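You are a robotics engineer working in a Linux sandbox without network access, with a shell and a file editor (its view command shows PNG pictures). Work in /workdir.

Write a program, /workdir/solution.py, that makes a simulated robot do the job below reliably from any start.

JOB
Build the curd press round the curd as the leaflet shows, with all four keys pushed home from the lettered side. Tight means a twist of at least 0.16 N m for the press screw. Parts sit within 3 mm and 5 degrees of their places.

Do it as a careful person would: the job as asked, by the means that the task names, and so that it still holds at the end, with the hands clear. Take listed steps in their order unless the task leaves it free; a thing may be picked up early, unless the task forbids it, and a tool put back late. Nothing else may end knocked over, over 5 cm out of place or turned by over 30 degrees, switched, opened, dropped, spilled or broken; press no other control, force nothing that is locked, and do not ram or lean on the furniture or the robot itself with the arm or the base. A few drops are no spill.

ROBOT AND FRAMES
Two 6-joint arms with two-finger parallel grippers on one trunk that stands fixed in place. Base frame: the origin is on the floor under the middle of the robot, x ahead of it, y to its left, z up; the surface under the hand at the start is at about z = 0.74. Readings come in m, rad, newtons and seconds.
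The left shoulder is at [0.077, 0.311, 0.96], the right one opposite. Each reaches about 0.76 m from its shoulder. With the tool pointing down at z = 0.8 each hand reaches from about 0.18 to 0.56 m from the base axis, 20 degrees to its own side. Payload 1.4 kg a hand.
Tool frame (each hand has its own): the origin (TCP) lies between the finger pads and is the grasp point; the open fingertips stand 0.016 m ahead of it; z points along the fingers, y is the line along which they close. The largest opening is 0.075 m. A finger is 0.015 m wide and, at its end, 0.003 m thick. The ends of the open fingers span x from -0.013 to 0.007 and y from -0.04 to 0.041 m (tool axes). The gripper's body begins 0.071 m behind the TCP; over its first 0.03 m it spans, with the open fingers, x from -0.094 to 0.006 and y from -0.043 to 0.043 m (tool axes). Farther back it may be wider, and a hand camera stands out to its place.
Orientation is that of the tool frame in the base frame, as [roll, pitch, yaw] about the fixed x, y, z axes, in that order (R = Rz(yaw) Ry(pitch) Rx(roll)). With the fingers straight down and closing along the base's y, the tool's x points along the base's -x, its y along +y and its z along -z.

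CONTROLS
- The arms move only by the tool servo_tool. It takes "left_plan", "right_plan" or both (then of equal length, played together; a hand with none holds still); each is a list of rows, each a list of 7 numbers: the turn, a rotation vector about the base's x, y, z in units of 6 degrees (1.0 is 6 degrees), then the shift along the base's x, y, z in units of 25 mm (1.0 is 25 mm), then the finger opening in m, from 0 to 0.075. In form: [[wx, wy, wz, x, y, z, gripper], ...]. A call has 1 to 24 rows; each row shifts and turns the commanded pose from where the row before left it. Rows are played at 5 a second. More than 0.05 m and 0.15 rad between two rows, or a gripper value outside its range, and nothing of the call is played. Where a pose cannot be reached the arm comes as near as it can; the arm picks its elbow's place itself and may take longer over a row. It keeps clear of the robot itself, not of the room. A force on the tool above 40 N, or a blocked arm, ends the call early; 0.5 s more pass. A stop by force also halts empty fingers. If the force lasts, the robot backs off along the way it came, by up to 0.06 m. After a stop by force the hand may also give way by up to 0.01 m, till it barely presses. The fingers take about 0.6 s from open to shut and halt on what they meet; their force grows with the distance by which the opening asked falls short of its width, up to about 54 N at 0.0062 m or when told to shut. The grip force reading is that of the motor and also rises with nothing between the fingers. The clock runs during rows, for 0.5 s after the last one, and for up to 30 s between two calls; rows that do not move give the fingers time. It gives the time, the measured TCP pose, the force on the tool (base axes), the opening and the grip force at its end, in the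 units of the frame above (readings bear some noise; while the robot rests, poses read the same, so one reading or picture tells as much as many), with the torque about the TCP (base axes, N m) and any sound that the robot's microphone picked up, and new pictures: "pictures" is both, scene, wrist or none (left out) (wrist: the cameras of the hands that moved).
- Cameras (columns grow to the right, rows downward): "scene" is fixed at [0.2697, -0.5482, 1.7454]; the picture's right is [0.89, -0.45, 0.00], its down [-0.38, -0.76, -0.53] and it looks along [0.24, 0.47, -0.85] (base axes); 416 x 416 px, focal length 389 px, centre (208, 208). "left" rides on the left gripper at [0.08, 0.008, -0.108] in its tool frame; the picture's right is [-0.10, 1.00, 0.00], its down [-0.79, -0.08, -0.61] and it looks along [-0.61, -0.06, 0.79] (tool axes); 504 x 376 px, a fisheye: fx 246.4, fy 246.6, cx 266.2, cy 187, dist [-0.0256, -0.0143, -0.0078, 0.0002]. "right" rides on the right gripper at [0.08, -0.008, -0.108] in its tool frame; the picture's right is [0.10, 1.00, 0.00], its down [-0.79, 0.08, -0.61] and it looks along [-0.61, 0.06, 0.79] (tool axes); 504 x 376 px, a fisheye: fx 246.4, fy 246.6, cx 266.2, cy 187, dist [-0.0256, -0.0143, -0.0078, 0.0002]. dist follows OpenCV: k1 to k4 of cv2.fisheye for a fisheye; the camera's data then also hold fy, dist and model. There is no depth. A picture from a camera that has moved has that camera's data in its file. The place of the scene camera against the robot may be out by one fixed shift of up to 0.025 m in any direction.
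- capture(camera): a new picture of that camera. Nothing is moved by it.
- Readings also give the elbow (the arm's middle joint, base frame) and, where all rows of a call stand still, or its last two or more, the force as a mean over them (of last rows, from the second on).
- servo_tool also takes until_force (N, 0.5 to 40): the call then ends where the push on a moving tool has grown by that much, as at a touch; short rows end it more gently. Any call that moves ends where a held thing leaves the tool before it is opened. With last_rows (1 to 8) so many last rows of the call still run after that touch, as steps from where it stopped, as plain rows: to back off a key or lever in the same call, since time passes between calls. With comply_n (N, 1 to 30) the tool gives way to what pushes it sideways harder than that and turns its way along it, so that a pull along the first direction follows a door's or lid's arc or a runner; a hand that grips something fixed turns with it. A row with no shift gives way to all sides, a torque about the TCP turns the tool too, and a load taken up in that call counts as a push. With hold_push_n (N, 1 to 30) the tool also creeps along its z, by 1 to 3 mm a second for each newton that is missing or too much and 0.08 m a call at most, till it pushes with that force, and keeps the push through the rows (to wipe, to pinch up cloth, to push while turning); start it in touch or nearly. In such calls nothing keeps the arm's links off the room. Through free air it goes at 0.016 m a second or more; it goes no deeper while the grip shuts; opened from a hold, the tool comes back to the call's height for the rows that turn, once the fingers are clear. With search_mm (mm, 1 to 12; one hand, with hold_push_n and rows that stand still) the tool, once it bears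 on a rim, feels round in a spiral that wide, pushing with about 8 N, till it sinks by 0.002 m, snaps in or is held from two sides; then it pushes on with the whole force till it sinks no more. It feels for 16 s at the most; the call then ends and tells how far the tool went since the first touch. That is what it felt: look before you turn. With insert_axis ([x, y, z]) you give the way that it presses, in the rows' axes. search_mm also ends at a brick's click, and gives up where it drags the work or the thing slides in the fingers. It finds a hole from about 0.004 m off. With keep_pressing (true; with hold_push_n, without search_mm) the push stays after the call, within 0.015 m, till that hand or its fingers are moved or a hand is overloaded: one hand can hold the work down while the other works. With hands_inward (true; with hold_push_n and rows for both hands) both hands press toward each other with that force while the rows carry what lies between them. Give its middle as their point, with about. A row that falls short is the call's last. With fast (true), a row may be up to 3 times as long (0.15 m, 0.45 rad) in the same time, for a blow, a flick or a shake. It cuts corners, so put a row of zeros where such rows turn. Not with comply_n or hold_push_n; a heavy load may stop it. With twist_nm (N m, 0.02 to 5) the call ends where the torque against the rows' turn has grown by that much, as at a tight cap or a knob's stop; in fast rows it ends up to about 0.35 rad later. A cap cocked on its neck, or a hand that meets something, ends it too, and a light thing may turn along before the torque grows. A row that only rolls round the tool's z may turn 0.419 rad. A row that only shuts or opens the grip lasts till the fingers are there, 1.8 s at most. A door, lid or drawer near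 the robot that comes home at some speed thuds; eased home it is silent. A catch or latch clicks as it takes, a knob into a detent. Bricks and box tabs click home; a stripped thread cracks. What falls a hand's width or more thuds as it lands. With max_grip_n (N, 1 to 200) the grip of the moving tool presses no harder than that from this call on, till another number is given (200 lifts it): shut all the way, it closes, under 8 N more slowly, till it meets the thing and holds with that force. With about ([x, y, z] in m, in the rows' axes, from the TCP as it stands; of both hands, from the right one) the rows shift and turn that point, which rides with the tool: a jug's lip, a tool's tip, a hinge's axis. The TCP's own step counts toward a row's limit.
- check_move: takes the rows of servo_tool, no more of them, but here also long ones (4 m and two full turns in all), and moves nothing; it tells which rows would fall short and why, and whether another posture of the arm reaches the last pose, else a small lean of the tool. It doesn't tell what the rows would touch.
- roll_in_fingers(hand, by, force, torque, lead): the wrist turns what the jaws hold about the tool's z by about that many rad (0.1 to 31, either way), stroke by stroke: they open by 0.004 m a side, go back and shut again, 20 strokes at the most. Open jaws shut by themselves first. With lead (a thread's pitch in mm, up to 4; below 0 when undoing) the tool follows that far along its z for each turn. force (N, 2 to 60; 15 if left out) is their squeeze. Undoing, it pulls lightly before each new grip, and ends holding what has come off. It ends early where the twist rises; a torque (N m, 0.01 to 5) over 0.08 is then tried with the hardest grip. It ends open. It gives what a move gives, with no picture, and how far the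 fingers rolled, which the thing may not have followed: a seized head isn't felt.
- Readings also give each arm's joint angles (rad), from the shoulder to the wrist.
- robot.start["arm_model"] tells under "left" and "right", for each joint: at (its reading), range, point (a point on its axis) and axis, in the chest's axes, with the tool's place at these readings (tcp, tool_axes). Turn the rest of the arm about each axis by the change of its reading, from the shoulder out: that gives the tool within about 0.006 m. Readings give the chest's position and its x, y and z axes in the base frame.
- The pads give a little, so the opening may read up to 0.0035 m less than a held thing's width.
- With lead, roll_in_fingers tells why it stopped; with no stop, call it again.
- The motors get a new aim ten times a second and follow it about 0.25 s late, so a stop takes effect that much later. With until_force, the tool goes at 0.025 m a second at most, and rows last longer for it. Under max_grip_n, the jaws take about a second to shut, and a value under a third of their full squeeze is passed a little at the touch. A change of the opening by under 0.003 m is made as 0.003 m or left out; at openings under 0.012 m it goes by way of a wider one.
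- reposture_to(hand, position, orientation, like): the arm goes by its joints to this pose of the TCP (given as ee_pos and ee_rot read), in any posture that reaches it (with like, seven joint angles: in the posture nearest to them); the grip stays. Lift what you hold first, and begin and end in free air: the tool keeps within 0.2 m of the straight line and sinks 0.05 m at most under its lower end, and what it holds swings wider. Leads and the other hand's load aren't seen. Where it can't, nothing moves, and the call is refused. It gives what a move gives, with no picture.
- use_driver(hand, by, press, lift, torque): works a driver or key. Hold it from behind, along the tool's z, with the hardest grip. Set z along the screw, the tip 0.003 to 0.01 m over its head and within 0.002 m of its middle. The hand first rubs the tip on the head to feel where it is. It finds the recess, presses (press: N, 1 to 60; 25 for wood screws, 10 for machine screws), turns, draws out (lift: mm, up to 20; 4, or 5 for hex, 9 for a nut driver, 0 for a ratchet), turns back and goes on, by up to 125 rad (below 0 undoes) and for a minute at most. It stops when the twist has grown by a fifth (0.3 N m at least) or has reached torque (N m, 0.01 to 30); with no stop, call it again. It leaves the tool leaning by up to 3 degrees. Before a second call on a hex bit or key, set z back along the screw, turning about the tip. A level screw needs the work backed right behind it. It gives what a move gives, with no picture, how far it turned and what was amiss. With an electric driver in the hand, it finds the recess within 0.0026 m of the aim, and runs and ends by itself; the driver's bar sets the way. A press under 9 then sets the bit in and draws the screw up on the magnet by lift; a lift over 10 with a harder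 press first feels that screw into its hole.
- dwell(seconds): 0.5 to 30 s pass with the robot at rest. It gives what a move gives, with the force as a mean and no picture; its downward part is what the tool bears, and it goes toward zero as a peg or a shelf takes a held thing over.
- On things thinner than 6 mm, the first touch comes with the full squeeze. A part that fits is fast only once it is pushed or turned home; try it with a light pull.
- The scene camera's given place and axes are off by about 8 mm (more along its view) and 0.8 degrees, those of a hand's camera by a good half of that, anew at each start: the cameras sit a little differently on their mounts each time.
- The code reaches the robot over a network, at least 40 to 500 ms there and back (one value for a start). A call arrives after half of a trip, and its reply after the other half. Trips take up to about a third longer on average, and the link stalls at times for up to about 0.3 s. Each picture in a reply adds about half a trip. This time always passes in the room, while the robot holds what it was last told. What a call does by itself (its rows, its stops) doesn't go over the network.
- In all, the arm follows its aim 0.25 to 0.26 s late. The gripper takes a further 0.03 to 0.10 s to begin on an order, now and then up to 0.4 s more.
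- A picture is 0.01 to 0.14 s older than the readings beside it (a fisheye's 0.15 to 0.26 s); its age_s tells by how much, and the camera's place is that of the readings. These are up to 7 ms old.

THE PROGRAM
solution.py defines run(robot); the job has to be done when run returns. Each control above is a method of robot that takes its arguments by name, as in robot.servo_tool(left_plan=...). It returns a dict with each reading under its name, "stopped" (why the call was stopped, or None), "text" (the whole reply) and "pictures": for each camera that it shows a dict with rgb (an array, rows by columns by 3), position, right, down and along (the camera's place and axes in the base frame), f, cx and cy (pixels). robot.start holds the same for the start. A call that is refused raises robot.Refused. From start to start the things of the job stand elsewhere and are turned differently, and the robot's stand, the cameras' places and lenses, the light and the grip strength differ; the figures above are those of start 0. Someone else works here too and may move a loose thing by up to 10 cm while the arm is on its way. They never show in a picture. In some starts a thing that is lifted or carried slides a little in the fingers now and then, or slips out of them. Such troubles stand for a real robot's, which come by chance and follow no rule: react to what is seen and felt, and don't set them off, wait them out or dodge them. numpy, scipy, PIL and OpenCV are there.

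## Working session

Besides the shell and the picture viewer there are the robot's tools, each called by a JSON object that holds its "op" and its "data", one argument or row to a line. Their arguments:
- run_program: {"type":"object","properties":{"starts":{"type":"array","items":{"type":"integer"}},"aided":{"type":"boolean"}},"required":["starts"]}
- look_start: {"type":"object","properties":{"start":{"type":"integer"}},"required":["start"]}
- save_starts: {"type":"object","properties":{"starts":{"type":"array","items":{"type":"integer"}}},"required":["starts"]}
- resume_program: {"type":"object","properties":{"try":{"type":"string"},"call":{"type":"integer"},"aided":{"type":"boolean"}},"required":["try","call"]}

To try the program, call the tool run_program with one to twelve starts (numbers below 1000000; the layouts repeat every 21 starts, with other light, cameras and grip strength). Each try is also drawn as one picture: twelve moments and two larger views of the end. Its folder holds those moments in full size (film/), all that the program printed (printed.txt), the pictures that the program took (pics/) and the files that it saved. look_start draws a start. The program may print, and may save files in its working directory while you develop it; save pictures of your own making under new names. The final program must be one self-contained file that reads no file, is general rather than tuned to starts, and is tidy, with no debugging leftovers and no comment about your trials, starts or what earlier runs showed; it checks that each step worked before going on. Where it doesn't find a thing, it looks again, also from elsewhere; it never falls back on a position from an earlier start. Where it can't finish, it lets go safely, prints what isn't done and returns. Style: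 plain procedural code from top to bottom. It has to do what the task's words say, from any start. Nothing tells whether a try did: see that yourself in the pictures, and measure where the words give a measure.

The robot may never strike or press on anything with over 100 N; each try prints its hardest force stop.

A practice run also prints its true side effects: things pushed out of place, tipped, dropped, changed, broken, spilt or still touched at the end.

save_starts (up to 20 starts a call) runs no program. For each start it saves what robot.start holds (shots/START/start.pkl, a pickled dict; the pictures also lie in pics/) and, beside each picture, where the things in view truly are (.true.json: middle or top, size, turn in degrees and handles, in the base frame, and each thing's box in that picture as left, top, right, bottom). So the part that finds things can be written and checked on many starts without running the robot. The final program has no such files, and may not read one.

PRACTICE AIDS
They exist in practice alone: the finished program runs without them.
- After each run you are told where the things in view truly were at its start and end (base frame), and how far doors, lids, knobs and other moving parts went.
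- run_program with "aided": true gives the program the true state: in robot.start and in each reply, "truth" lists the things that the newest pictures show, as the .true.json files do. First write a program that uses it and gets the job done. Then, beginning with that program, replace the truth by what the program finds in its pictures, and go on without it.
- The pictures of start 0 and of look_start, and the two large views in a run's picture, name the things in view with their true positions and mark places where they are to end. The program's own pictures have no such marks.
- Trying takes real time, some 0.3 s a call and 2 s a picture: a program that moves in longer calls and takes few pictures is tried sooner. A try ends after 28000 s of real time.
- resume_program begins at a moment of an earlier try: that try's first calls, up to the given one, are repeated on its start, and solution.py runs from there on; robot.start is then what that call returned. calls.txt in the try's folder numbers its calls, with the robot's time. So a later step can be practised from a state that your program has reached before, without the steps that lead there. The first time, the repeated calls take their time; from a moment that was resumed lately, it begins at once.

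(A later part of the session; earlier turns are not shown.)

View /workdir/tmp/a.png

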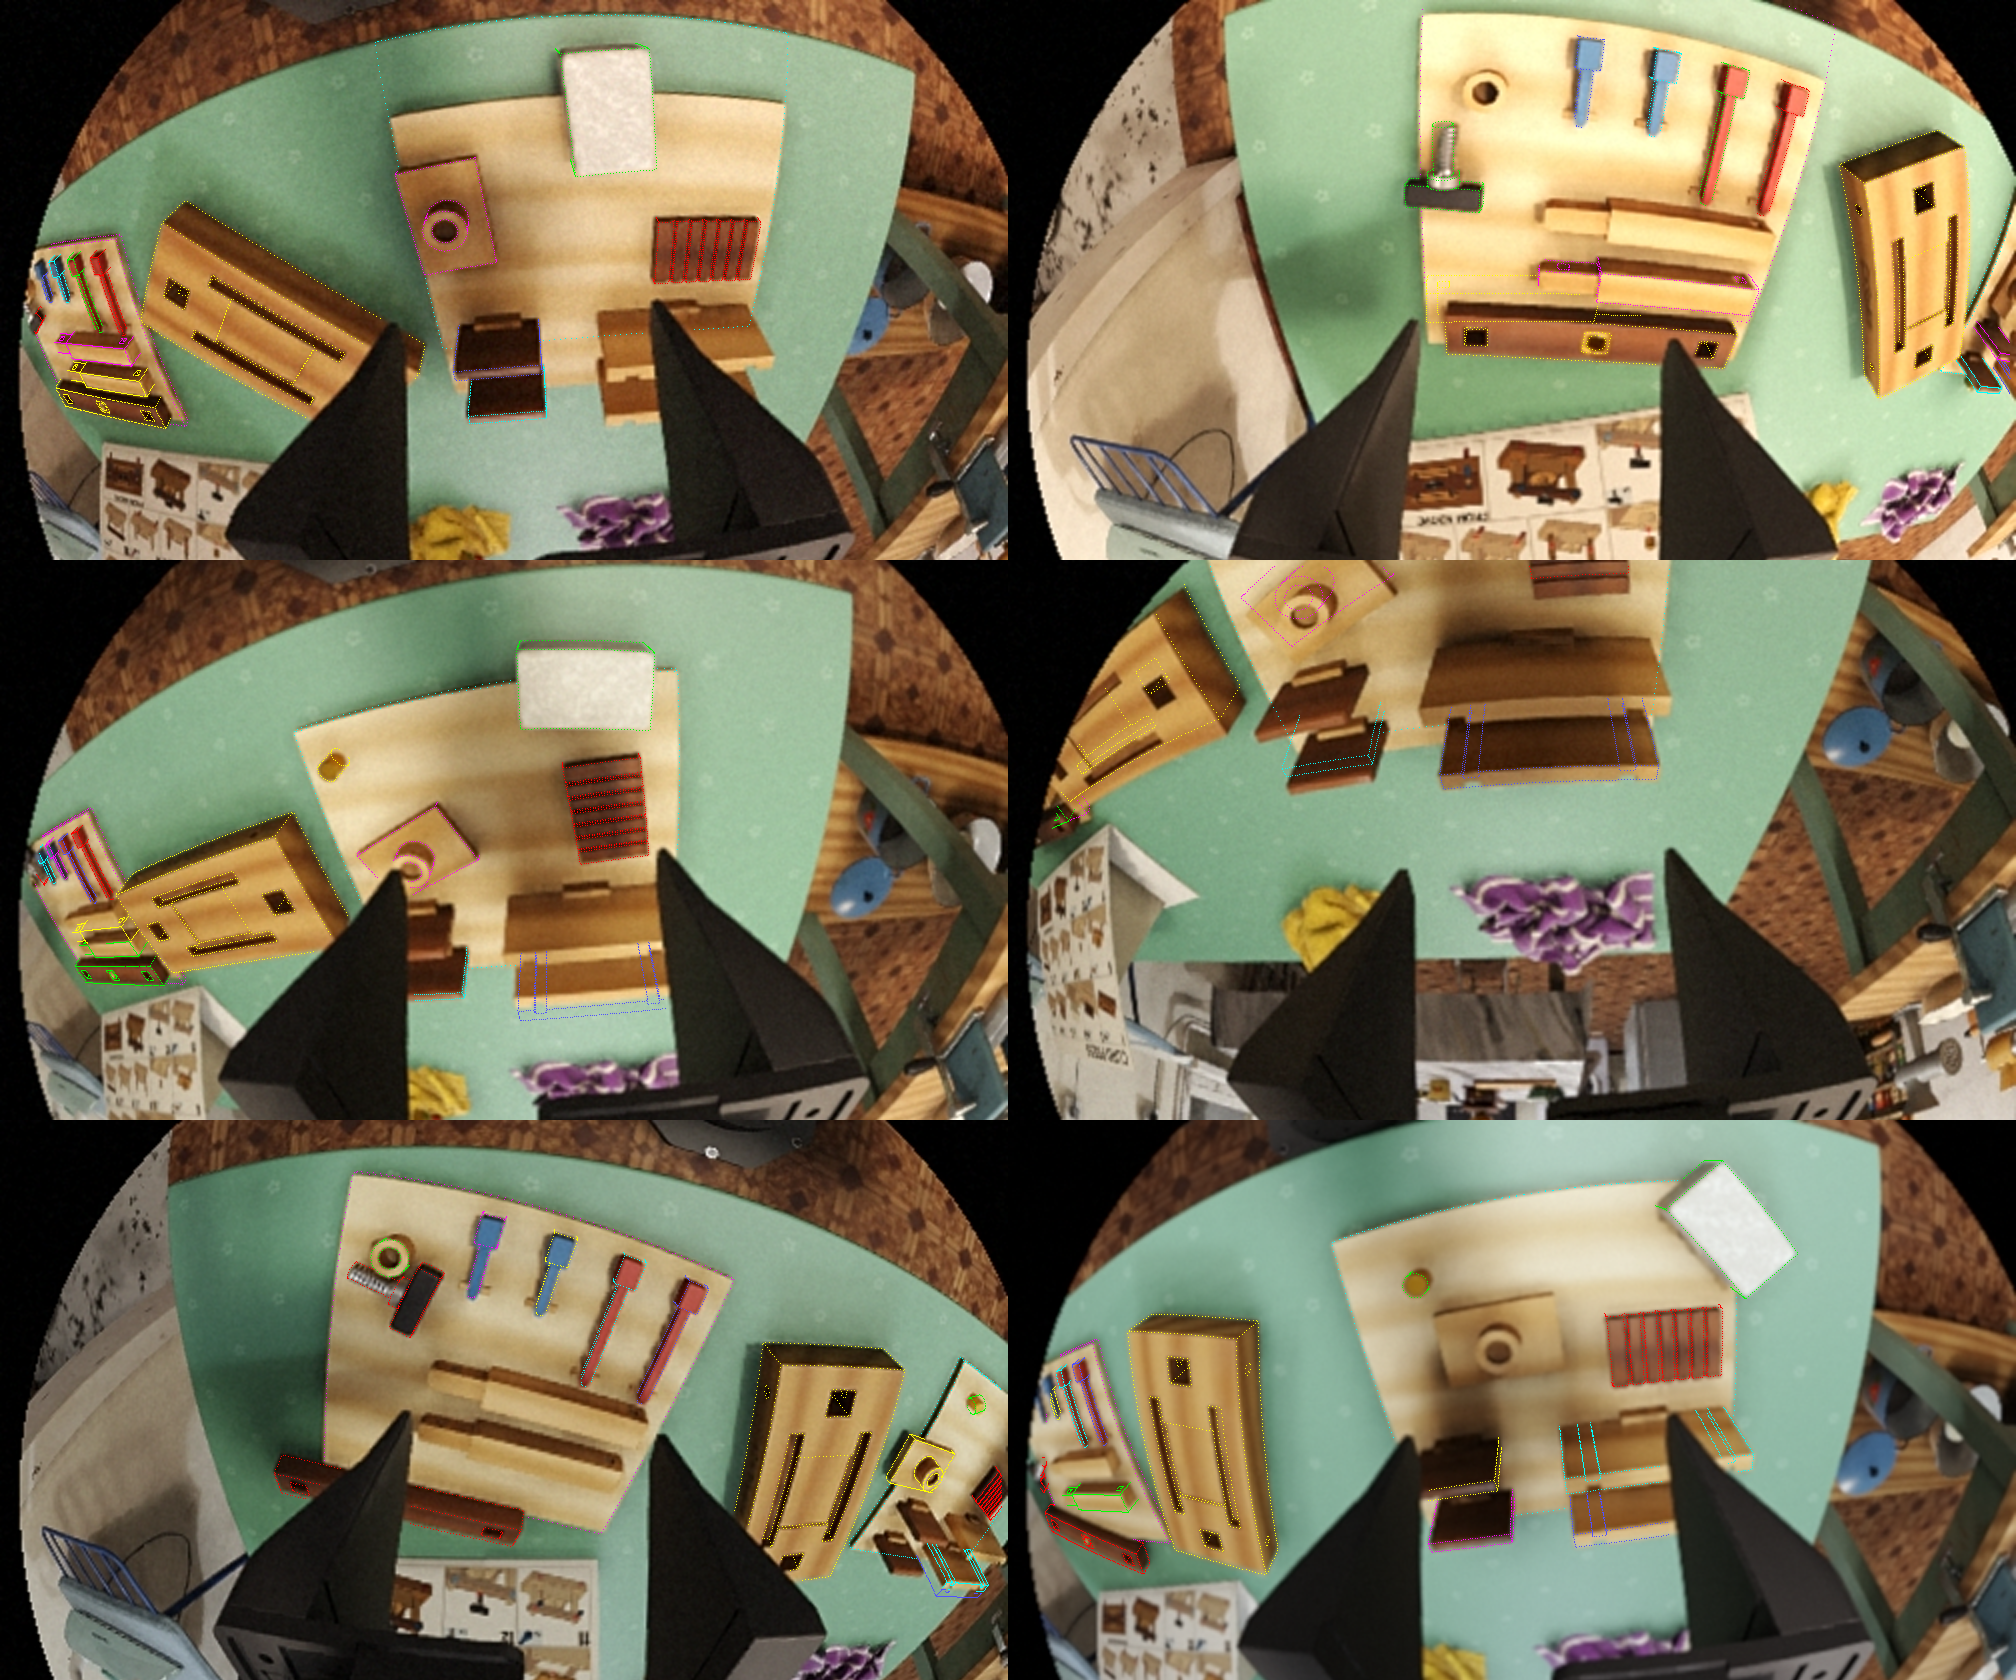

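```bash
cd /workdir; wc -l src/*.py dev/*.py; cat src/a_geom.py src/b_shapes.py src/c_parts.py
```

```text
  181 src/a_geom.py
   92 src/b_shapes.py
   54 src/c_parts.py
  212 src/d_vision.py
   25 src/e_hand.py
  177 src/f_state.py
  213 src/g_find.py
   25 dev/calib0.py
   41 dev/calib1.py
   39 dev/calib2.py
   31 dev/calib3.py
   22 dev/cam.py
   25 dev/close0.py
   24 dev/colours.py
   34 dev/det.py
   64 dev/exp1.py
   30 dev/exp2.py
   55 dev/fingers.py
   43 dev/kin.py
   29 dev/lib0.py
   18 dev/m_base.py
   54 dev/m_parts.py
   13 dev/sheet.py
   59 dev/t.py
   29 dev/truth.py
    3 dev/x1.py
 1592 total
"""Builds the curd press of the leaflet round the curd.

Every part is found by fitting its edges in the pictures of the hand cameras. One Kalman filter holds
the poses of the parts and the errors of the arms, so that each part is put in its place relative to
what it has to fit into. Poses are 4 x 4 matrices, in m and rad.
"""
import itertools
from types import SimpleNamespace

import cv2
import numpy as np
from scipy.optimize import linprog
from scipy.spatial.transform import Rotation

cv2.setNumThreads(1)

MM = 0.001
DEG = np.pi / 180
TABLE = 0.74
TRAY = 0.75
HANDS = ("left", "right")
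SIDE = {"left": 1, "right": -1}
BOTH = (-1, 1)
X, Y, Z = np.eye(3)
DOWN = np.diag([-1.0, 1.0, -1.0])

job = SimpleNamespace()


class Trouble(Exception):
    """A step that did not work."""


# ---------------------------------------------------------------- poses (one, or arrays of them)

def round_axis(axis, angle):
    R = np.zeros(np.shape(angle) + (3, 3))
    i, j = (axis + 1) % 3, (axis + 2) % 3
    R[..., axis, axis] = 1
    R[..., i, i] = R[..., j, j] = np.cos(angle)
    R[..., j, i] = np.sin(angle)
    R[..., i, j] = -R[..., j, i]
    return R


def rx(angle):
    return round_axis(0, angle)


def ry(angle):
    return round_axis(1, angle)


def rz(angle):
    return round_axis(2, angle)


def turn(vector):
    return Rotation.from_rotvec(vector).as_matrix()


def turn_of(R):
    return Rotation.from_matrix(R).as_rotvec()


def frame(p=(0, 0, 0), R=np.eye(3)):
    T = np.zeros(np.broadcast_shapes(np.shape(p)[:-1], np.shape(R)[:-2]) + (4, 4))
    T[..., :3, :3], T[..., :3, 3], T[..., 3, 3] = R, p, 1
    return T


def inv(T):
    R = np.swapaxes(T[..., :3, :3], -1, -2)
    return frame(-(R @ T[..., :3, 3:])[..., 0], R)


def carry(T, points):
    points = np.asarray(points, float)
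    return points @ np.swapaxes(T[..., :3, :3], -1, -2) + (T[..., :3, 3] if points.ndim == 1 else T[..., None, :3, 3])


def shifted(T, by):
    return frame(T[..., :3, 3] + by, T[..., :3, :3])


def nudged(T, six):
    """T turned about its own origin by the first three of six and shifted by the rest, in the outer axes."""
    return frame(T[..., :3, 3] + six[..., 3:], turn(six[..., :3]) @ T[..., :3, :3])


def gap(A, B):
    """The nudge that takes A to B."""
    return np.concatenate([turn_of(B[..., :3, :3] @ np.swapaxes(A[..., :3, :3], -1, -2)), B[..., :3, 3] - A[..., :3, 3]], -1)


def between(A, B, count):
    return nudged(A, np.linspace(0, 1, count)[:, None] * gap(A, B))


def pivot(point, vector):
    """The motion that turns by a rotation vector about a point."""
    return frame(point, turn(vector)) @ frame(-np.asarray(point, float))


def yaw_of(T):
    return np.arctan2(T[1, 0], T[0, 0])


def wrap(angle, period=2 * np.pi):
    return (angle + period / 2) % period - period / 2


def norm(v):
    return np.linalg.norm(v, axis=-1)


def unit(v):
    return v / (norm(v)[..., None] + 1e-12)


def aim(yaw, lean=0.0, roll=0.0):
    """Tool orientation, from degrees: fingers down, leaning by lean toward the direction yaw, then rolled."""
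    return rz(yaw * DEG) @ ry(-lean * DEG) @ rz(roll * DEG) @ DOWN


# ---------------------------------------------------------------- the arms' kinematics

JOINT_LOW = np.array([-2.58, -1.53, 0.24, -1.536, 0.035, -2.059])
JOINT_HIGH = np.array([3.01, 2.05, 3.05, 1.536, 3.107, 2.059])
JOINT_STIFFNESS = np.array([80, 80, 80, 10, 10, 10])
JOINT_STICKING = np.array([2, 7, 5, 4, 3, 3.5]) * 1e-3
UPPER_ARM = np.array([0, 0, 0.264])
FOREARM = np.array([0.245, 0, 0.06])
WRIST = 0.074
WRIST_TO_TCP = np.array([0.044, 0, 0.1663])


def chain(side, q):
    """The joints' axes and points on them, and the tool's pose, all from the shoulder."""
    R = rz(-side * q[..., 0])
    p = 0.02 * R[..., 0]
    axes, points = [-side * R[..., 2]], [0 * p]
    for angle, link in ((q[..., 1], UPPER_ARM), (q[..., 2] - np.pi / 2, FOREARM), (q[..., 3] - np.pi / 2, -WRIST * Z)):
        axes.append(R[..., 1])
        points.append(p)
        R = R @ ry(angle)
        p = p + R @ link
    axes.append(side * R[..., 0])
    R = R @ rx(side * (q[..., 4] - np.pi / 2))
    axes.append(side * R[..., 2])
    R = R @ rz(side * q[..., 5]) @ DOWN
    return np.stack(axes, -2), np.stack(points + [p, p], -2), frame(p + R @ WRIST_TO_TCP, R)


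def joints_for(side, T):
    """Joint angles for a tool pose given from the shoulder; NaN where the arm is too short."""
    w = T[..., :3, 3] - T[..., :3, :3] @ WRIST_TO_TCP
    heading = np.arctan2(w[..., 1], w[..., 0])
    M = rz(-heading) @ T[..., :3, :3] @ DOWN
    pitch = np.arctan2(M[..., 0, 2], M[..., 2, 2])
    x, z = np.hypot(w[..., 0], w[..., 1]) - 0.02 + WRIST * np.sin(pitch), w[..., 2] + WRIST * np.cos(pitch)
    a, b = norm(UPPER_ARM), norm(FOREARM)
    cosine = (x * x + z * z - a * a - b * b) / (2 * a * b)
    bend = np.arccos(np.where(np.abs(cosine) < 1, cosine, np.nan))
    lift = np.arctan2(x, z) - np.arctan2(b * np.sin(bend), a + b * cosine)
    elbow = bend + np.arctan2(FOREARM[2], FOREARM[0])
    return np.stack([-side * heading, lift, elbow, pitch - lift - elbow + np.pi,
                     np.pi / 2 - side * np.arcsin(np.clip(M[..., 1, 2], -1, 1)), side * np.arctan2(M[..., 1, 0], M[..., 1, 1])], -1)


def leeway(q):
    """How far the nearest joint is from its limit, or the arm from being stretched; below 0 out of reach."""
    free = np.minimum(np.minimum(q - JOINT_LOW, JOINT_HIGH - q).min(-1), 0.5 * (q[..., 2] - 0.4))
    return np.nan_to_num(np.minimum(free, 1.25 - np.abs(q[..., 4] - np.pi / 2)), nan=-1.0)


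def nominal_mount(side):
    along = unit(np.array([-0.61, -0.061 * side, 0.79]))
    right = np.array([-0.1 * side, 1, 0])
    right = unit(right - along * (right @ along))
    return frame([0.08, 0.008 * side, -0.108], np.column_stack([right, np.cross(along, right), along]))


# ---------------------------------------------------------------- shapes of the parts (sizes in mm)

def block(length, width, bottom, top, x=0.0, y=0.0):
    return np.array([[x - length / 2, y - width / 2, bottom], [x + length / 2, y + width / 2, top]]) * MM


def merged_boxes(full, grid):
    """Few boxes that together cover the filled cells of a grid."""
    left, boxes = full.copy(), []
    while left.any():
        low = np.argwhere(left)[0]
        high = low + 1
        for axis in range(3):
            while high[axis] < full.shape[axis]:
                high[axis] += 1
                if not full[tuple(map(slice, low, high))].all():
                    high[axis] -= 1
                    break
        left[tuple(map(slice, low, high))] = False
        boxes.append([[grid[a][low[a]] for a in range(3)], [grid[a][high[a]] for a in range(3)]])
    return np.array(boxes)


def shape(blocks, holes=(), rounds=(), lines=(), skip=(), step=2.0):
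    """Edge points and solid boxes of a part made of blocks less holes, plus upright cylinders.

    rounds are (x, y, radius, bottom, top); one with bottom == top is only a circle. lines are further
    edges, and no edges are kept inside the blocks of skip.
    """
    points, tangents, weights, boxes = [], [], [], []

    def add_line(a, b, weight):
        n = max(1, round(norm(b - a) / (step * MM)))
        points.extend(a + (b - a) * (np.arange(n)[:, None] + 0.5) / n)
        tangents.extend([(b - a) / n] * n)
        weights.extend([weight] * n)

    if len(blocks):
        grid = [np.unique(np.round([b[:, a] for b in (*blocks, *holes)], 6)) for a in range(3)]
        middles = np.stack(np.meshgrid(*[(g[1:] + g[:-1]) / 2 for g in grid], indexing="ij"), -1)
        full = inside(middles, blocks) & ~inside(middles, holes)
        boxes = list(merged_boxes(full, grid))
        for axis in range(3):
            order = [axis, (axis + 1) % 3, (axis + 2) % 3]
            cells = np.pad(full.transpose(order), ((0, 0), (1, 1), (1, 1))).astype(int)
            around = cells[:, 1:, 1:] + cells[:, :-1, 1:] + cells[:, 1:, :-1] + cells[:, :-1, :-1]
            for count, weight in ((1, 1.0), (3, 0.3)):
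                change = np.diff(np.pad(around == count, ((1, 1), (0, 0), (0, 0))).astype(int), axis=0)
                starts, ends = (np.argwhere(change.transpose(1, 2, 0) == c) for c in (1, -1))
                for (j, k, first), (_, _, last) in zip(starts, ends):
                    a, b = np.zeros((2, 3))
                    a[order] = grid[axis][first], grid[order[1]][j], grid[order[2]][k]
                    b[order] = grid[axis][last], grid[order[1]][j], grid[order[2]][k]
                    add_line(a, b, weight)
    for a, b in lines:
        add_line(np.array(a) * MM, np.array(b) * MM, 1.0)
    tubes = []
    for x, y, radius, bottom, top in rounds:
        n = max(16, round(2 * np.pi * radius / step))
        ring = np.column_stack([np.cos(np.arange(n) * 2 * np.pi / n), np.sin(np.arange(n) * 2 * np.pi / n), np.zeros(n)])
        for z, weight in {bottom: 0.5, top: 1.0}.items():
            points.extend((ring * radius + [x, y, z]) * MM)
            tangents.extend(np.cross(Z, ring) * radius * MM * 2 * np.pi / n)
            weights.extend([weight] * n)
        if top > bottom:
            tubes.append(np.array([x, y, radius, bottom, top]) * MM)
            boxes += [block(2 * radius * np.cos(a), 2 * radius * np.sin(a), bottom, top, x, y) for a in np.array([15, 45, 75]) * DEG]
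    points, boxes = np.array(points), np.array(boxes)
    keep = ~inside(points, skip)
    return SimpleNamespace(points=points[keep], tangents=np.array(tangents)[keep], weights=np.array(weights)[keep],
                           boxes=boxes, tubes=tubes, low=boxes[:, 0].min(0), high=boxes[:, 1].max(0),
                           skin=skin_of(boxes, 2.5 * step * MM))


def skin_of(boxes, step):
    """Points spread over the outer faces of boxes."""
    points = []
    for (low, high), axis, end in itertools.product(boxes, range(3), range(2)):
        ticks = [a + (b - a) * (np.arange(n) + 0.5) / n for a, b, n in zip(low, high, np.ceil((high - low) / step).astype(int))]
        ticks[axis] = [high[axis] + 0.05 * MM if end else low[axis] - 0.05 * MM]
        points.extend(itertools.product(*ticks))
    points = np.array(points)
    return points[~inside(points, boxes)]


def inside(points, boxes):
    result = np.zeros(points.shape[:-1], bool)
    for low, high in boxes:
        result |= ((points >= low - 1e-7) & (points <= high + 1e-7)).all(-1)
    return result
def key_shape(shank):
    """A key along y, from the shoulder of its head; the tip is tapered."""
    taper = [((4 * a, shank - 5, 4 * b), (2.2 * a, shank, 2.2 * b)) for a in BOTH for b in BOTH]
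    return shape([block(16, 22, -8, 8, y=-11), block(8, shank - 5, -4, 4, y=(shank - 5) / 2), block(4.4, 5, -2.2, 2.2, y=shank - 2.5)],
                 lines=taper, skip=[block(9, 4.9, -5, 5, y=shank - 5 + 2.45)])


def square(size, z):
    return [((a * size / 2, b * size / 2, z), (-b * size / 2, a * size / 2, z)) for a in BOTH for b in BOTH]


BASE = shape([block(270, 130, -40, 0)],
             [block(26.6, 26.6, -32, 1, x=100 * s) for s in BOTH] + [block(140.6, 14.4, -12, 1, y=37.4 * s) for s in BOTH]
             + [block(89, 62, -3, 1)] + [block(9, 110, -23.2, -14.2, x=100 * s, y=-20) for s in BOTH], step=4)
PLATE = shape([block(88, 57, 0, 11)], [block(3, 70, 8, 12, x=12.1 * (i - 2.5)) for i in range(6)])
CURD = shape([block(84, 54, 0, 40)])
SIDE_BOARD = shape([block(140, 14, 0, 74)], [block(10.8, 10, -1, 75, x=50 * s, y=7) for s in BOTH])
END_BOARD = shape([block(10, 70, 0, 62)])
FOLLOWER = shape([block(88, 59, 0, 10)], rounds=[(0, 0, 16, 10, 31), (0, 0, 9.3, 31, 31)])
PAD = shape([], rounds=[(0, 0, 9, 0, 19)])
UPRIGHT = shape([block(26, 26, 0, 132.5), block(18, 18, 132.5, 174), block(12, 12, 174, 178)],
                [block(9, 40, z - 4.5, z + 4.5) for z in (13, 159.5)], skip=[block(20, 20, 173.9, 177.9)])
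LONG_KEY = key_shape(88)
SHORT_KEY = key_shape(42)
BEAM = shape([block(250, 40, 0, 22)], [block(19, 19, -1, 23, x=100 * s) for s in BOTH], [(0, 0, 7.9, 22, 22)], square(22, 22), step=3)
SCREW = shape([block(55.5, 13, 46, 64)], rounds=[(0, 0, 7, 0, 38), (0, 0, 11.5, 38, 46)])
HOLDER = shape([], rounds=[(0, 0, 14, 0, 20), (0, 0, 8.15, 20, 20)])
TRAYS = {"left": shape([block(276.6, 291.3, -10, 0)], step=5), "right": shape([block(283, 288.6, -10, 0)], step=5)}

FLAT = np.eye(3)
ON_SIDE = rx(90 * DEG)


def kind(name, form, colour, rests):
    """rests: the ways a part may lie, each as its orientation, the height of its outline in mm and its period in degrees."""
    return SimpleNamespace(name=name, form=form, colour=colour, rests=rests)


KINDS = {k.name: k for k in (
    kind("left tray", TRAYS["left"], "pale", [(FLAT, 5, 180)]),
    kind("right tray", TRAYS["right"], "pale", [(FLAT, 5, 180)]),
    kind("base", BASE, "oak", [(FLAT, 40, 180)]),
    kind("beam", BEAM, "walnut", [(FLAT, 22, 180)]),
    kind("long key", LONG_KEY, "red", [(FLAT, 13, 360)]),
    kind("short key", SHORT_KEY, "blue", [(FLAT, 14, 360)]),
    kind("curd", CURD, "white", [(FLAT, 40, 180)]),
    kind("plate", PLATE, "walnut", [(FLAT, 11, 180)]),
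    kind("side board", SIDE_BOARD, "oak", [(FLAT, 74, 180)]),
    kind("end board", END_BOARD, "walnut", [(FLAT, 62, 180)]),
    kind("upright", UPRIGHT, "oak", [(ON_SIDE @ rz(90 * DEG), 25, 360)]),
    kind("follower", FOLLOWER, "oak", [(FLAT, 10, 180)]),
    kind("holder", HOLDER, "oak", [(FLAT, 20, 1)]),
    kind("screw", SCREW, "black", [(ON_SIDE, 15, 360), (FLAT, 62, 180)]),
    kind("pad", PAD, "brass", [(FLAT, 18, 1), (ON_SIDE, 10, 180)]))}
```

```bash
cd /workdir; cat src/d_vision.py src/e_hand.py
```

```text
# ---------------------------------------------------------------- pictures

MIX = np.array([[0.35, 0.45, 0.2], [0.9, -0.9, 0], [0.3, 0.3, -0.6]], np.float32)


def bulge(view, angle):
    k, square = view.dist, np.minimum(angle, 1.3) ** 2
    return 1 + square * (k[0] + square * (k[1] + square * (k[2] + square * k[3])))


def pixels(view, points):
    """Where points, given in the camera's frame, lie in the picture."""
    x, y, z = points[..., 0], points[..., 1], points[..., 2]
    r = np.hypot(x, y) + 1e-12
    angle = np.arctan2(r, z)
    scale = angle * bulge(view, angle) / r
    return np.stack([x * scale, y * scale], -1) * view.focal + view.centre


def rays(view, uv):
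    """Unit directions, in the camera's frame, of places in the picture."""
    xy = (np.asarray(uv, float) - view.centre) / view.focal
    r = np.hypot(xy[..., 0], xy[..., 1]) + 1e-12
    angle = r
    for _ in range(6):
        angle = r / bulge(view, angle)
    return np.concatenate([xy * (np.sin(angle) / r)[..., None], np.cos(angle)[..., None]], -1)


def sample(image, uv):
    uv = np.asarray(uv, np.float32)
    flat = uv.reshape(-1, 2)
    padded = np.zeros((len(flat) // 256 + 1, 256, 2), np.float32)
    padded.reshape(-1, 2)[:len(flat)] = flat
    values = cv2.remap(image, padded, None, cv2.INTER_LINEAR)
    return values.reshape(-1, *image.shape[2:])[:len(flat)].reshape(*uv.shape[:-1], *image.shape[2:])


def make_view(picture):
    """A picture with its camera's data and its gradients of brightness and colour."""
    rgb = np.asarray(picture["rgb"], np.float32)
    axes = np.column_stack([picture["right"], picture["down"], picture["along"]])
    view = SimpleNamespace(
        rgb=np.asarray(picture["rgb"], np.uint8), dist=picture.get("dist"),
        focal=np.array([picture["f"], picture.get("fy", picture["f"])]), centre=np.array([picture["cx"], picture["cy"]]) - 0.5,
        pose=frame(picture["position"], Rotation.from_matrix(axes).as_matrix()))
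    soft = cv2.GaussianBlur(rgb, (0, 0), 0.7)
    channels = cv2.transform(soft, MIX)
    level = cv2.GaussianBlur(channels[..., 0], (0, 0), 2.0)[..., None] + 40
    du, dv = (cv2.resize(cv2.Scharr(channels, -1, *order, scale=1 / 32) / level, None, fx=2, fy=2, interpolation=cv2.INTER_CUBIC)
              for order in ((1, 0), (0, 1)))
    view.slopes = cv2.merge([cv2.transform(product, np.ones((1, 3))) for product in (du * du, du * dv, dv * dv)])
    view.clear = np.zeros(rgb.shape[:2], np.uint8)
    view.clear[3:-3, 3:-3] = 1
    v, u = np.indices(rgb.shape[:2])
    view.clear[np.hypot(u - view.centre[0], v - view.centre[1]) > 250] = 0
    return view


def is_clear(view, uv):
    return sample(view.clear, uv) > 0


def edge_strength(view, uv, normals):
    """How sharply the picture changes across the normals at uv, less its change along the edge."""
    uu, mixed, vv = np.moveaxis(sample(view.slopes, 2 * uv + 0.5), -1, 0)
    nu, nv = normals[..., 0].astype(np.float32), normals[..., 1].astype(np.float32)
    across = uu * nu ** 2 + mixed * (2 * nu * nv) + vv * nv ** 2
    return np.sqrt(np.maximum(3 * across - 2 * (uu + vv), 0))


# ---------------------------------------------------------------- fitting a shape to a picture

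EDGE_FLOOR = 0.025


def hidden_by(boxes, eye, points, margin):
    """Which points the boxes, grown by margin, hide from the eye; all in one frame."""
    steps = (1 / (points - eye + 1e-12)).astype(np.float32).T
    low, high = (boxes[:, 0] - margin - eye).astype(np.float32), (boxes[:, 1] + margin - eye).astype(np.float32)
    enter, leave = 0.0, 1.0
    for axis in range(3):
        a, b = low[:, axis, None] * steps[axis], high[:, axis, None] * steps[axis]
        enter, leave = np.maximum(enter, np.minimum(a, b)), np.minimum(leave, np.maximum(a, b))
    return (enter < leave).any(0)


def outline(view, form, T, others=(), margin=1.0 * MM):
    """The edge points of form at T that view can see: points and tangents in form's frame, and weights."""
    eye = carry(inv(T), view.pose[:3, 3])
    points, tangents, weights = [form.points], [form.tangents], [form.weights]
    for x, y, radius, bottom, top in form.tubes:
        bearing = np.arctan2(eye[1] - y, eye[0] - x)
        spread = np.arccos(min(1.0, radius / np.hypot(eye[0] - x, eye[1] - y)))
        n = max(2, round((top - bottom) / (2 * MM)))
        for a in (bearing - spread, bearing + spread):
            points.append([[x + radius * np.cos(a), y + radius * np.sin(a), bottom + (top - bottom) * (i + 0.5) / n] for i in range(n)])
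            tangents.append([Z * (top - bottom) / n] * n)
            weights.append(np.ones(n))
    points, tangents, weights = (np.concatenate(a) for a in (points, tangents, weights))
    seen = np.flatnonzero(is_clear(view, pixels(view, carry(inv(view.pose) @ T, points))))
    seen = seen[~hidden_by(form.boxes, eye, points[seen], -0.1 * MM)]
    for other, place in others:
        into = inv(place) @ T
        bounds = np.array([[other.low, other.high]])
        near = seen[hidden_by(bounds, carry(into, eye), carry(into, points[seen]), margin)]
        if len(near):
            seen = np.setdiff1d(seen, near[hidden_by(other.boxes, carry(into, eye), carry(into, points[near]), margin)])
    return points[seen], tangents[seen], weights[seen]


def drawn(view, T, points, tangents):
    """Pixels, unit normals and lengths in pixels of edge pieces."""
    into = inv(view.pose) @ T
    uv = pixels(view, carry(into, points))
    along = pixels(view, carry(into, points + tangents * 0.1)) - uv
    length = np.hypot(along[:, 0], along[:, 1]) + 1e-9
    return uv, np.column_stack([-along[:, 1], along[:, 0]]) / length[:, None], length * 10


def edge_peaks(view, uv, normals, reach):
    """Offsets and merits of the picture's edges along each normal, within reach pixels."""
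    step = 0.5 if reach < 5 else 1.0
    offsets = np.arange(-reach - step, reach + 1.5 * step, step)
    offsets = offsets.astype(np.float32)
    places = np.stack([uv[:, a, None].astype(np.float32) + offsets * normals[:, a, None].astype(np.float32) for a in (0, 1)], -1)
    s = edge_strength(view, places, normals[:, None])
    before, middle, after = s[:, :-2], s[:, 1:-1], s[:, 2:]
    peak = (middle > before) & (middle >= after) & is_clear(view, places[:, 1:-1])
    fine = np.clip((before - after) / np.minimum(2 * (before - 2 * middle + after), -1e-9), -0.5, 0.5)
    return offsets[1:-1] + fine * step, peak * middle ** 2 / (middle ** 2 + EDGE_FLOOR ** 2) * np.sqrt(0.3 + np.minimum(middle / 0.15, 0.7))


def jacobian(view, T, points, normals):
    """How far each edge point moves along its normal for a nudge of T."""
    arms = points @ T[:3, :3].T
    seen = carry(inv(view.pose), arms + T[:3, 3])
    uv = pixels(view, seen)
    pull = np.column_stack([((pixels(view, seen + 1e-5 * axis) - uv) * normals).sum(1) for axis in view.pose[:3, :3]]) / 1e-5
    return np.column_stack([np.cross(arms, pull), pull])


def firmness(turns, shifts, axes=None):
    """The information matrix of a pose known within turns (degrees) and shifts (mm) along the axes."""
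    R = np.kron(np.eye(2), np.eye(3) if axes is None else axes[:3, :3])
    return R @ np.diag(np.r_[np.ones(3) * turns * DEG, np.ones(3) * shifts * MM] ** -2) @ R.T


def match(view, form, T, others=()):
    """The share of the visible outline that lies on edges of the picture, and its length in pixels."""
    points, tangents, weights = outline(view, form, T, others)
    if len(points) < 4:
        return 0.0, 0.0
    uv, normals, length = drawn(view, T, points, tangents)
    offsets, merit = edge_peaks(view, uv, normals, 2)
    weights = weights * length
    return float((merit * np.exp(-offsets ** 2 / 2)).max(1) @ weights / weights.sum()), float(weights.sum())


def fit(view, form, T, known, others=(), blurs=(4, 2.5, 1.5, 1.0, 0.7), prior=None):
    """Move form from T till its outline lies on the picture's edges; known tells how firm the prior pose is."""
    prior = T if prior is None else prior
    info = known
    for blur in blurs:
        points, tangents, weights = outline(view, form, T, others)
        if len(points) < 6:
            break
        uv, normals, length = drawn(view, T, points, tangents)
        offsets, merit = edge_peaks(view, uv, normals, int(np.ceil(2.5 * blur)))
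        J = jacobian(view, T, points, normals)
        weights = weights * np.minimum(length, 4) / 8
        off, move = gap(prior, T), np.zeros(6)
        for _ in range(5):
            rest = offsets - (J @ move).astype(np.float32)[:, None]
            share = merit * np.exp(-np.minimum(rest ** 2 / (2 * blur ** 2), 30))
            share /= share.sum(1, keepdims=True) + 0.15
            w = weights / max(0.4, 0.5 * blur) ** 2
            info = known + J.T @ (J * (w * share.sum(1))[:, None])
            move = np.linalg.solve(info, J.T @ (w * (share * offsets).sum(1)) - known @ off)
        T = nudged(T, move)
    score, length = match(view, form, T, others)
    off = gap(prior, T)
    return SimpleNamespace(pose=T, score=score, length=length, info=info, strain=float(off @ known @ off))


def slides(view, form, T, reach, others=(), count=3):
    """The few shifts of form across the line of sight, within reach pixels, that best match the picture."""
    points, tangents, weights = outline(view, form, T, others)
    if len(points) < 6:
        return [T]
    some = slice(None, None, max(1, len(points) // 150))
    uv, normals, length = drawn(view, T, points[some], tangents[some])
    steps = np.arange(-reach, reach + 1, 1.5)
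    grid = np.stack(np.meshgrid(steps, steps), -1)
    places = uv.astype(np.float32) + grid[:, :, None].astype(np.float32)
    s = edge_strength(view, places, normals)
    merit = np.where(is_clear(view, places), s / (s + 2 * EDGE_FLOOR), 0.2) @ (weights[some] * length)
    merit = merit.astype(np.float32)
    peaks = np.argwhere(merit >= cv2.dilate(merit, np.ones((3, 3))))
    peaks = sorted(peaks, key=lambda p: -merit[tuple(p)])[:count]
    middle = carry(inv(view.pose) @ T, points.mean(0))
    at = pixels(view, middle)
    return [shifted(T, view.pose[:3, :3] @ (rays(view, at + grid[tuple(p)]) * norm(middle) - middle)) for p in peaks]


def locate(view, form, T, known, others=(), reach=12):
    """fit, begun at several places round T; the best of them."""
    blurs = (3, 2, 1.5) if reach < 20 else (6, 4.5, 3, 2, 1.5)
    fits = [fit(view, form, start, known, others, blurs, T) for start in slides(view, form, T, reach, others)]
    return fit(view, form, max(fits, key=lambda f: f.score - 0.004 * f.strain).pose, known, others, (1.0, 0.7), T)


# ---------------------------------------------------------------- the gripper in its own camera

FINGER_OUTLINES = np.array([
    [[-48, 1.0, -41], [-40.9, 1.7, -26.2], [-6.3, 0.1, 14.2], [7.5, 0.2, 16.3], [7.8, 2.0, 15.5], [8.0, 6.3, -12.7], [8.7, 23.2, -54.2], [8.3, 23.7, -62]],
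    [[-46.7, 1.9, -32.4], [-28, 1.0, -10.3], [-9.7, 0.0, 11.8], [7.5, 0.2, 16.3], [7.8, 2.0, 15.5], [8.1, 6.7, -12.9], [8.1, 22.3, -50.1], [5.1, 24.4, -64.8]]])


def finger_outlines(arm):
    """The two fingers' outlines, as their camera sees them, in mm in the tool's frame."""
    return [(line + [0, arm.width / MM / 2, 0]) * [1, s * arm.side, 1] for line, s in zip(FINGER_OUTLINES, BOTH)]


def mask_gripper(view, arm):
    def trace(line):
        points = np.concatenate([np.linspace(a, b, 5) for a, b in zip(line, line[1:])])
        return np.round(pixels(view, carry(inv(arm.camera.local), points * MM))).astype(np.int32)

    covered = np.zeros_like(view.clear)
    for line in finger_outlines(arm):
        cv2.fillPoly(covered, [trace(np.vstack([line, line[-1] - 15 * Z, line[0] - 15 * Z]))], 1)
    rail = trace(np.array([[6, y, -62] for y in (-200, -50, 0, 50, 200)]))
    cv2.fillPoly(covered, [np.vstack([rail, [[600, 500], [-100, 500]]]).astype(np.int32)], 1)
    view.clear[cv2.dilate(covered, cv2.getStructuringElement(cv2.MORPH_ELLIPSE, (7, 7))) > 0] = 0
```

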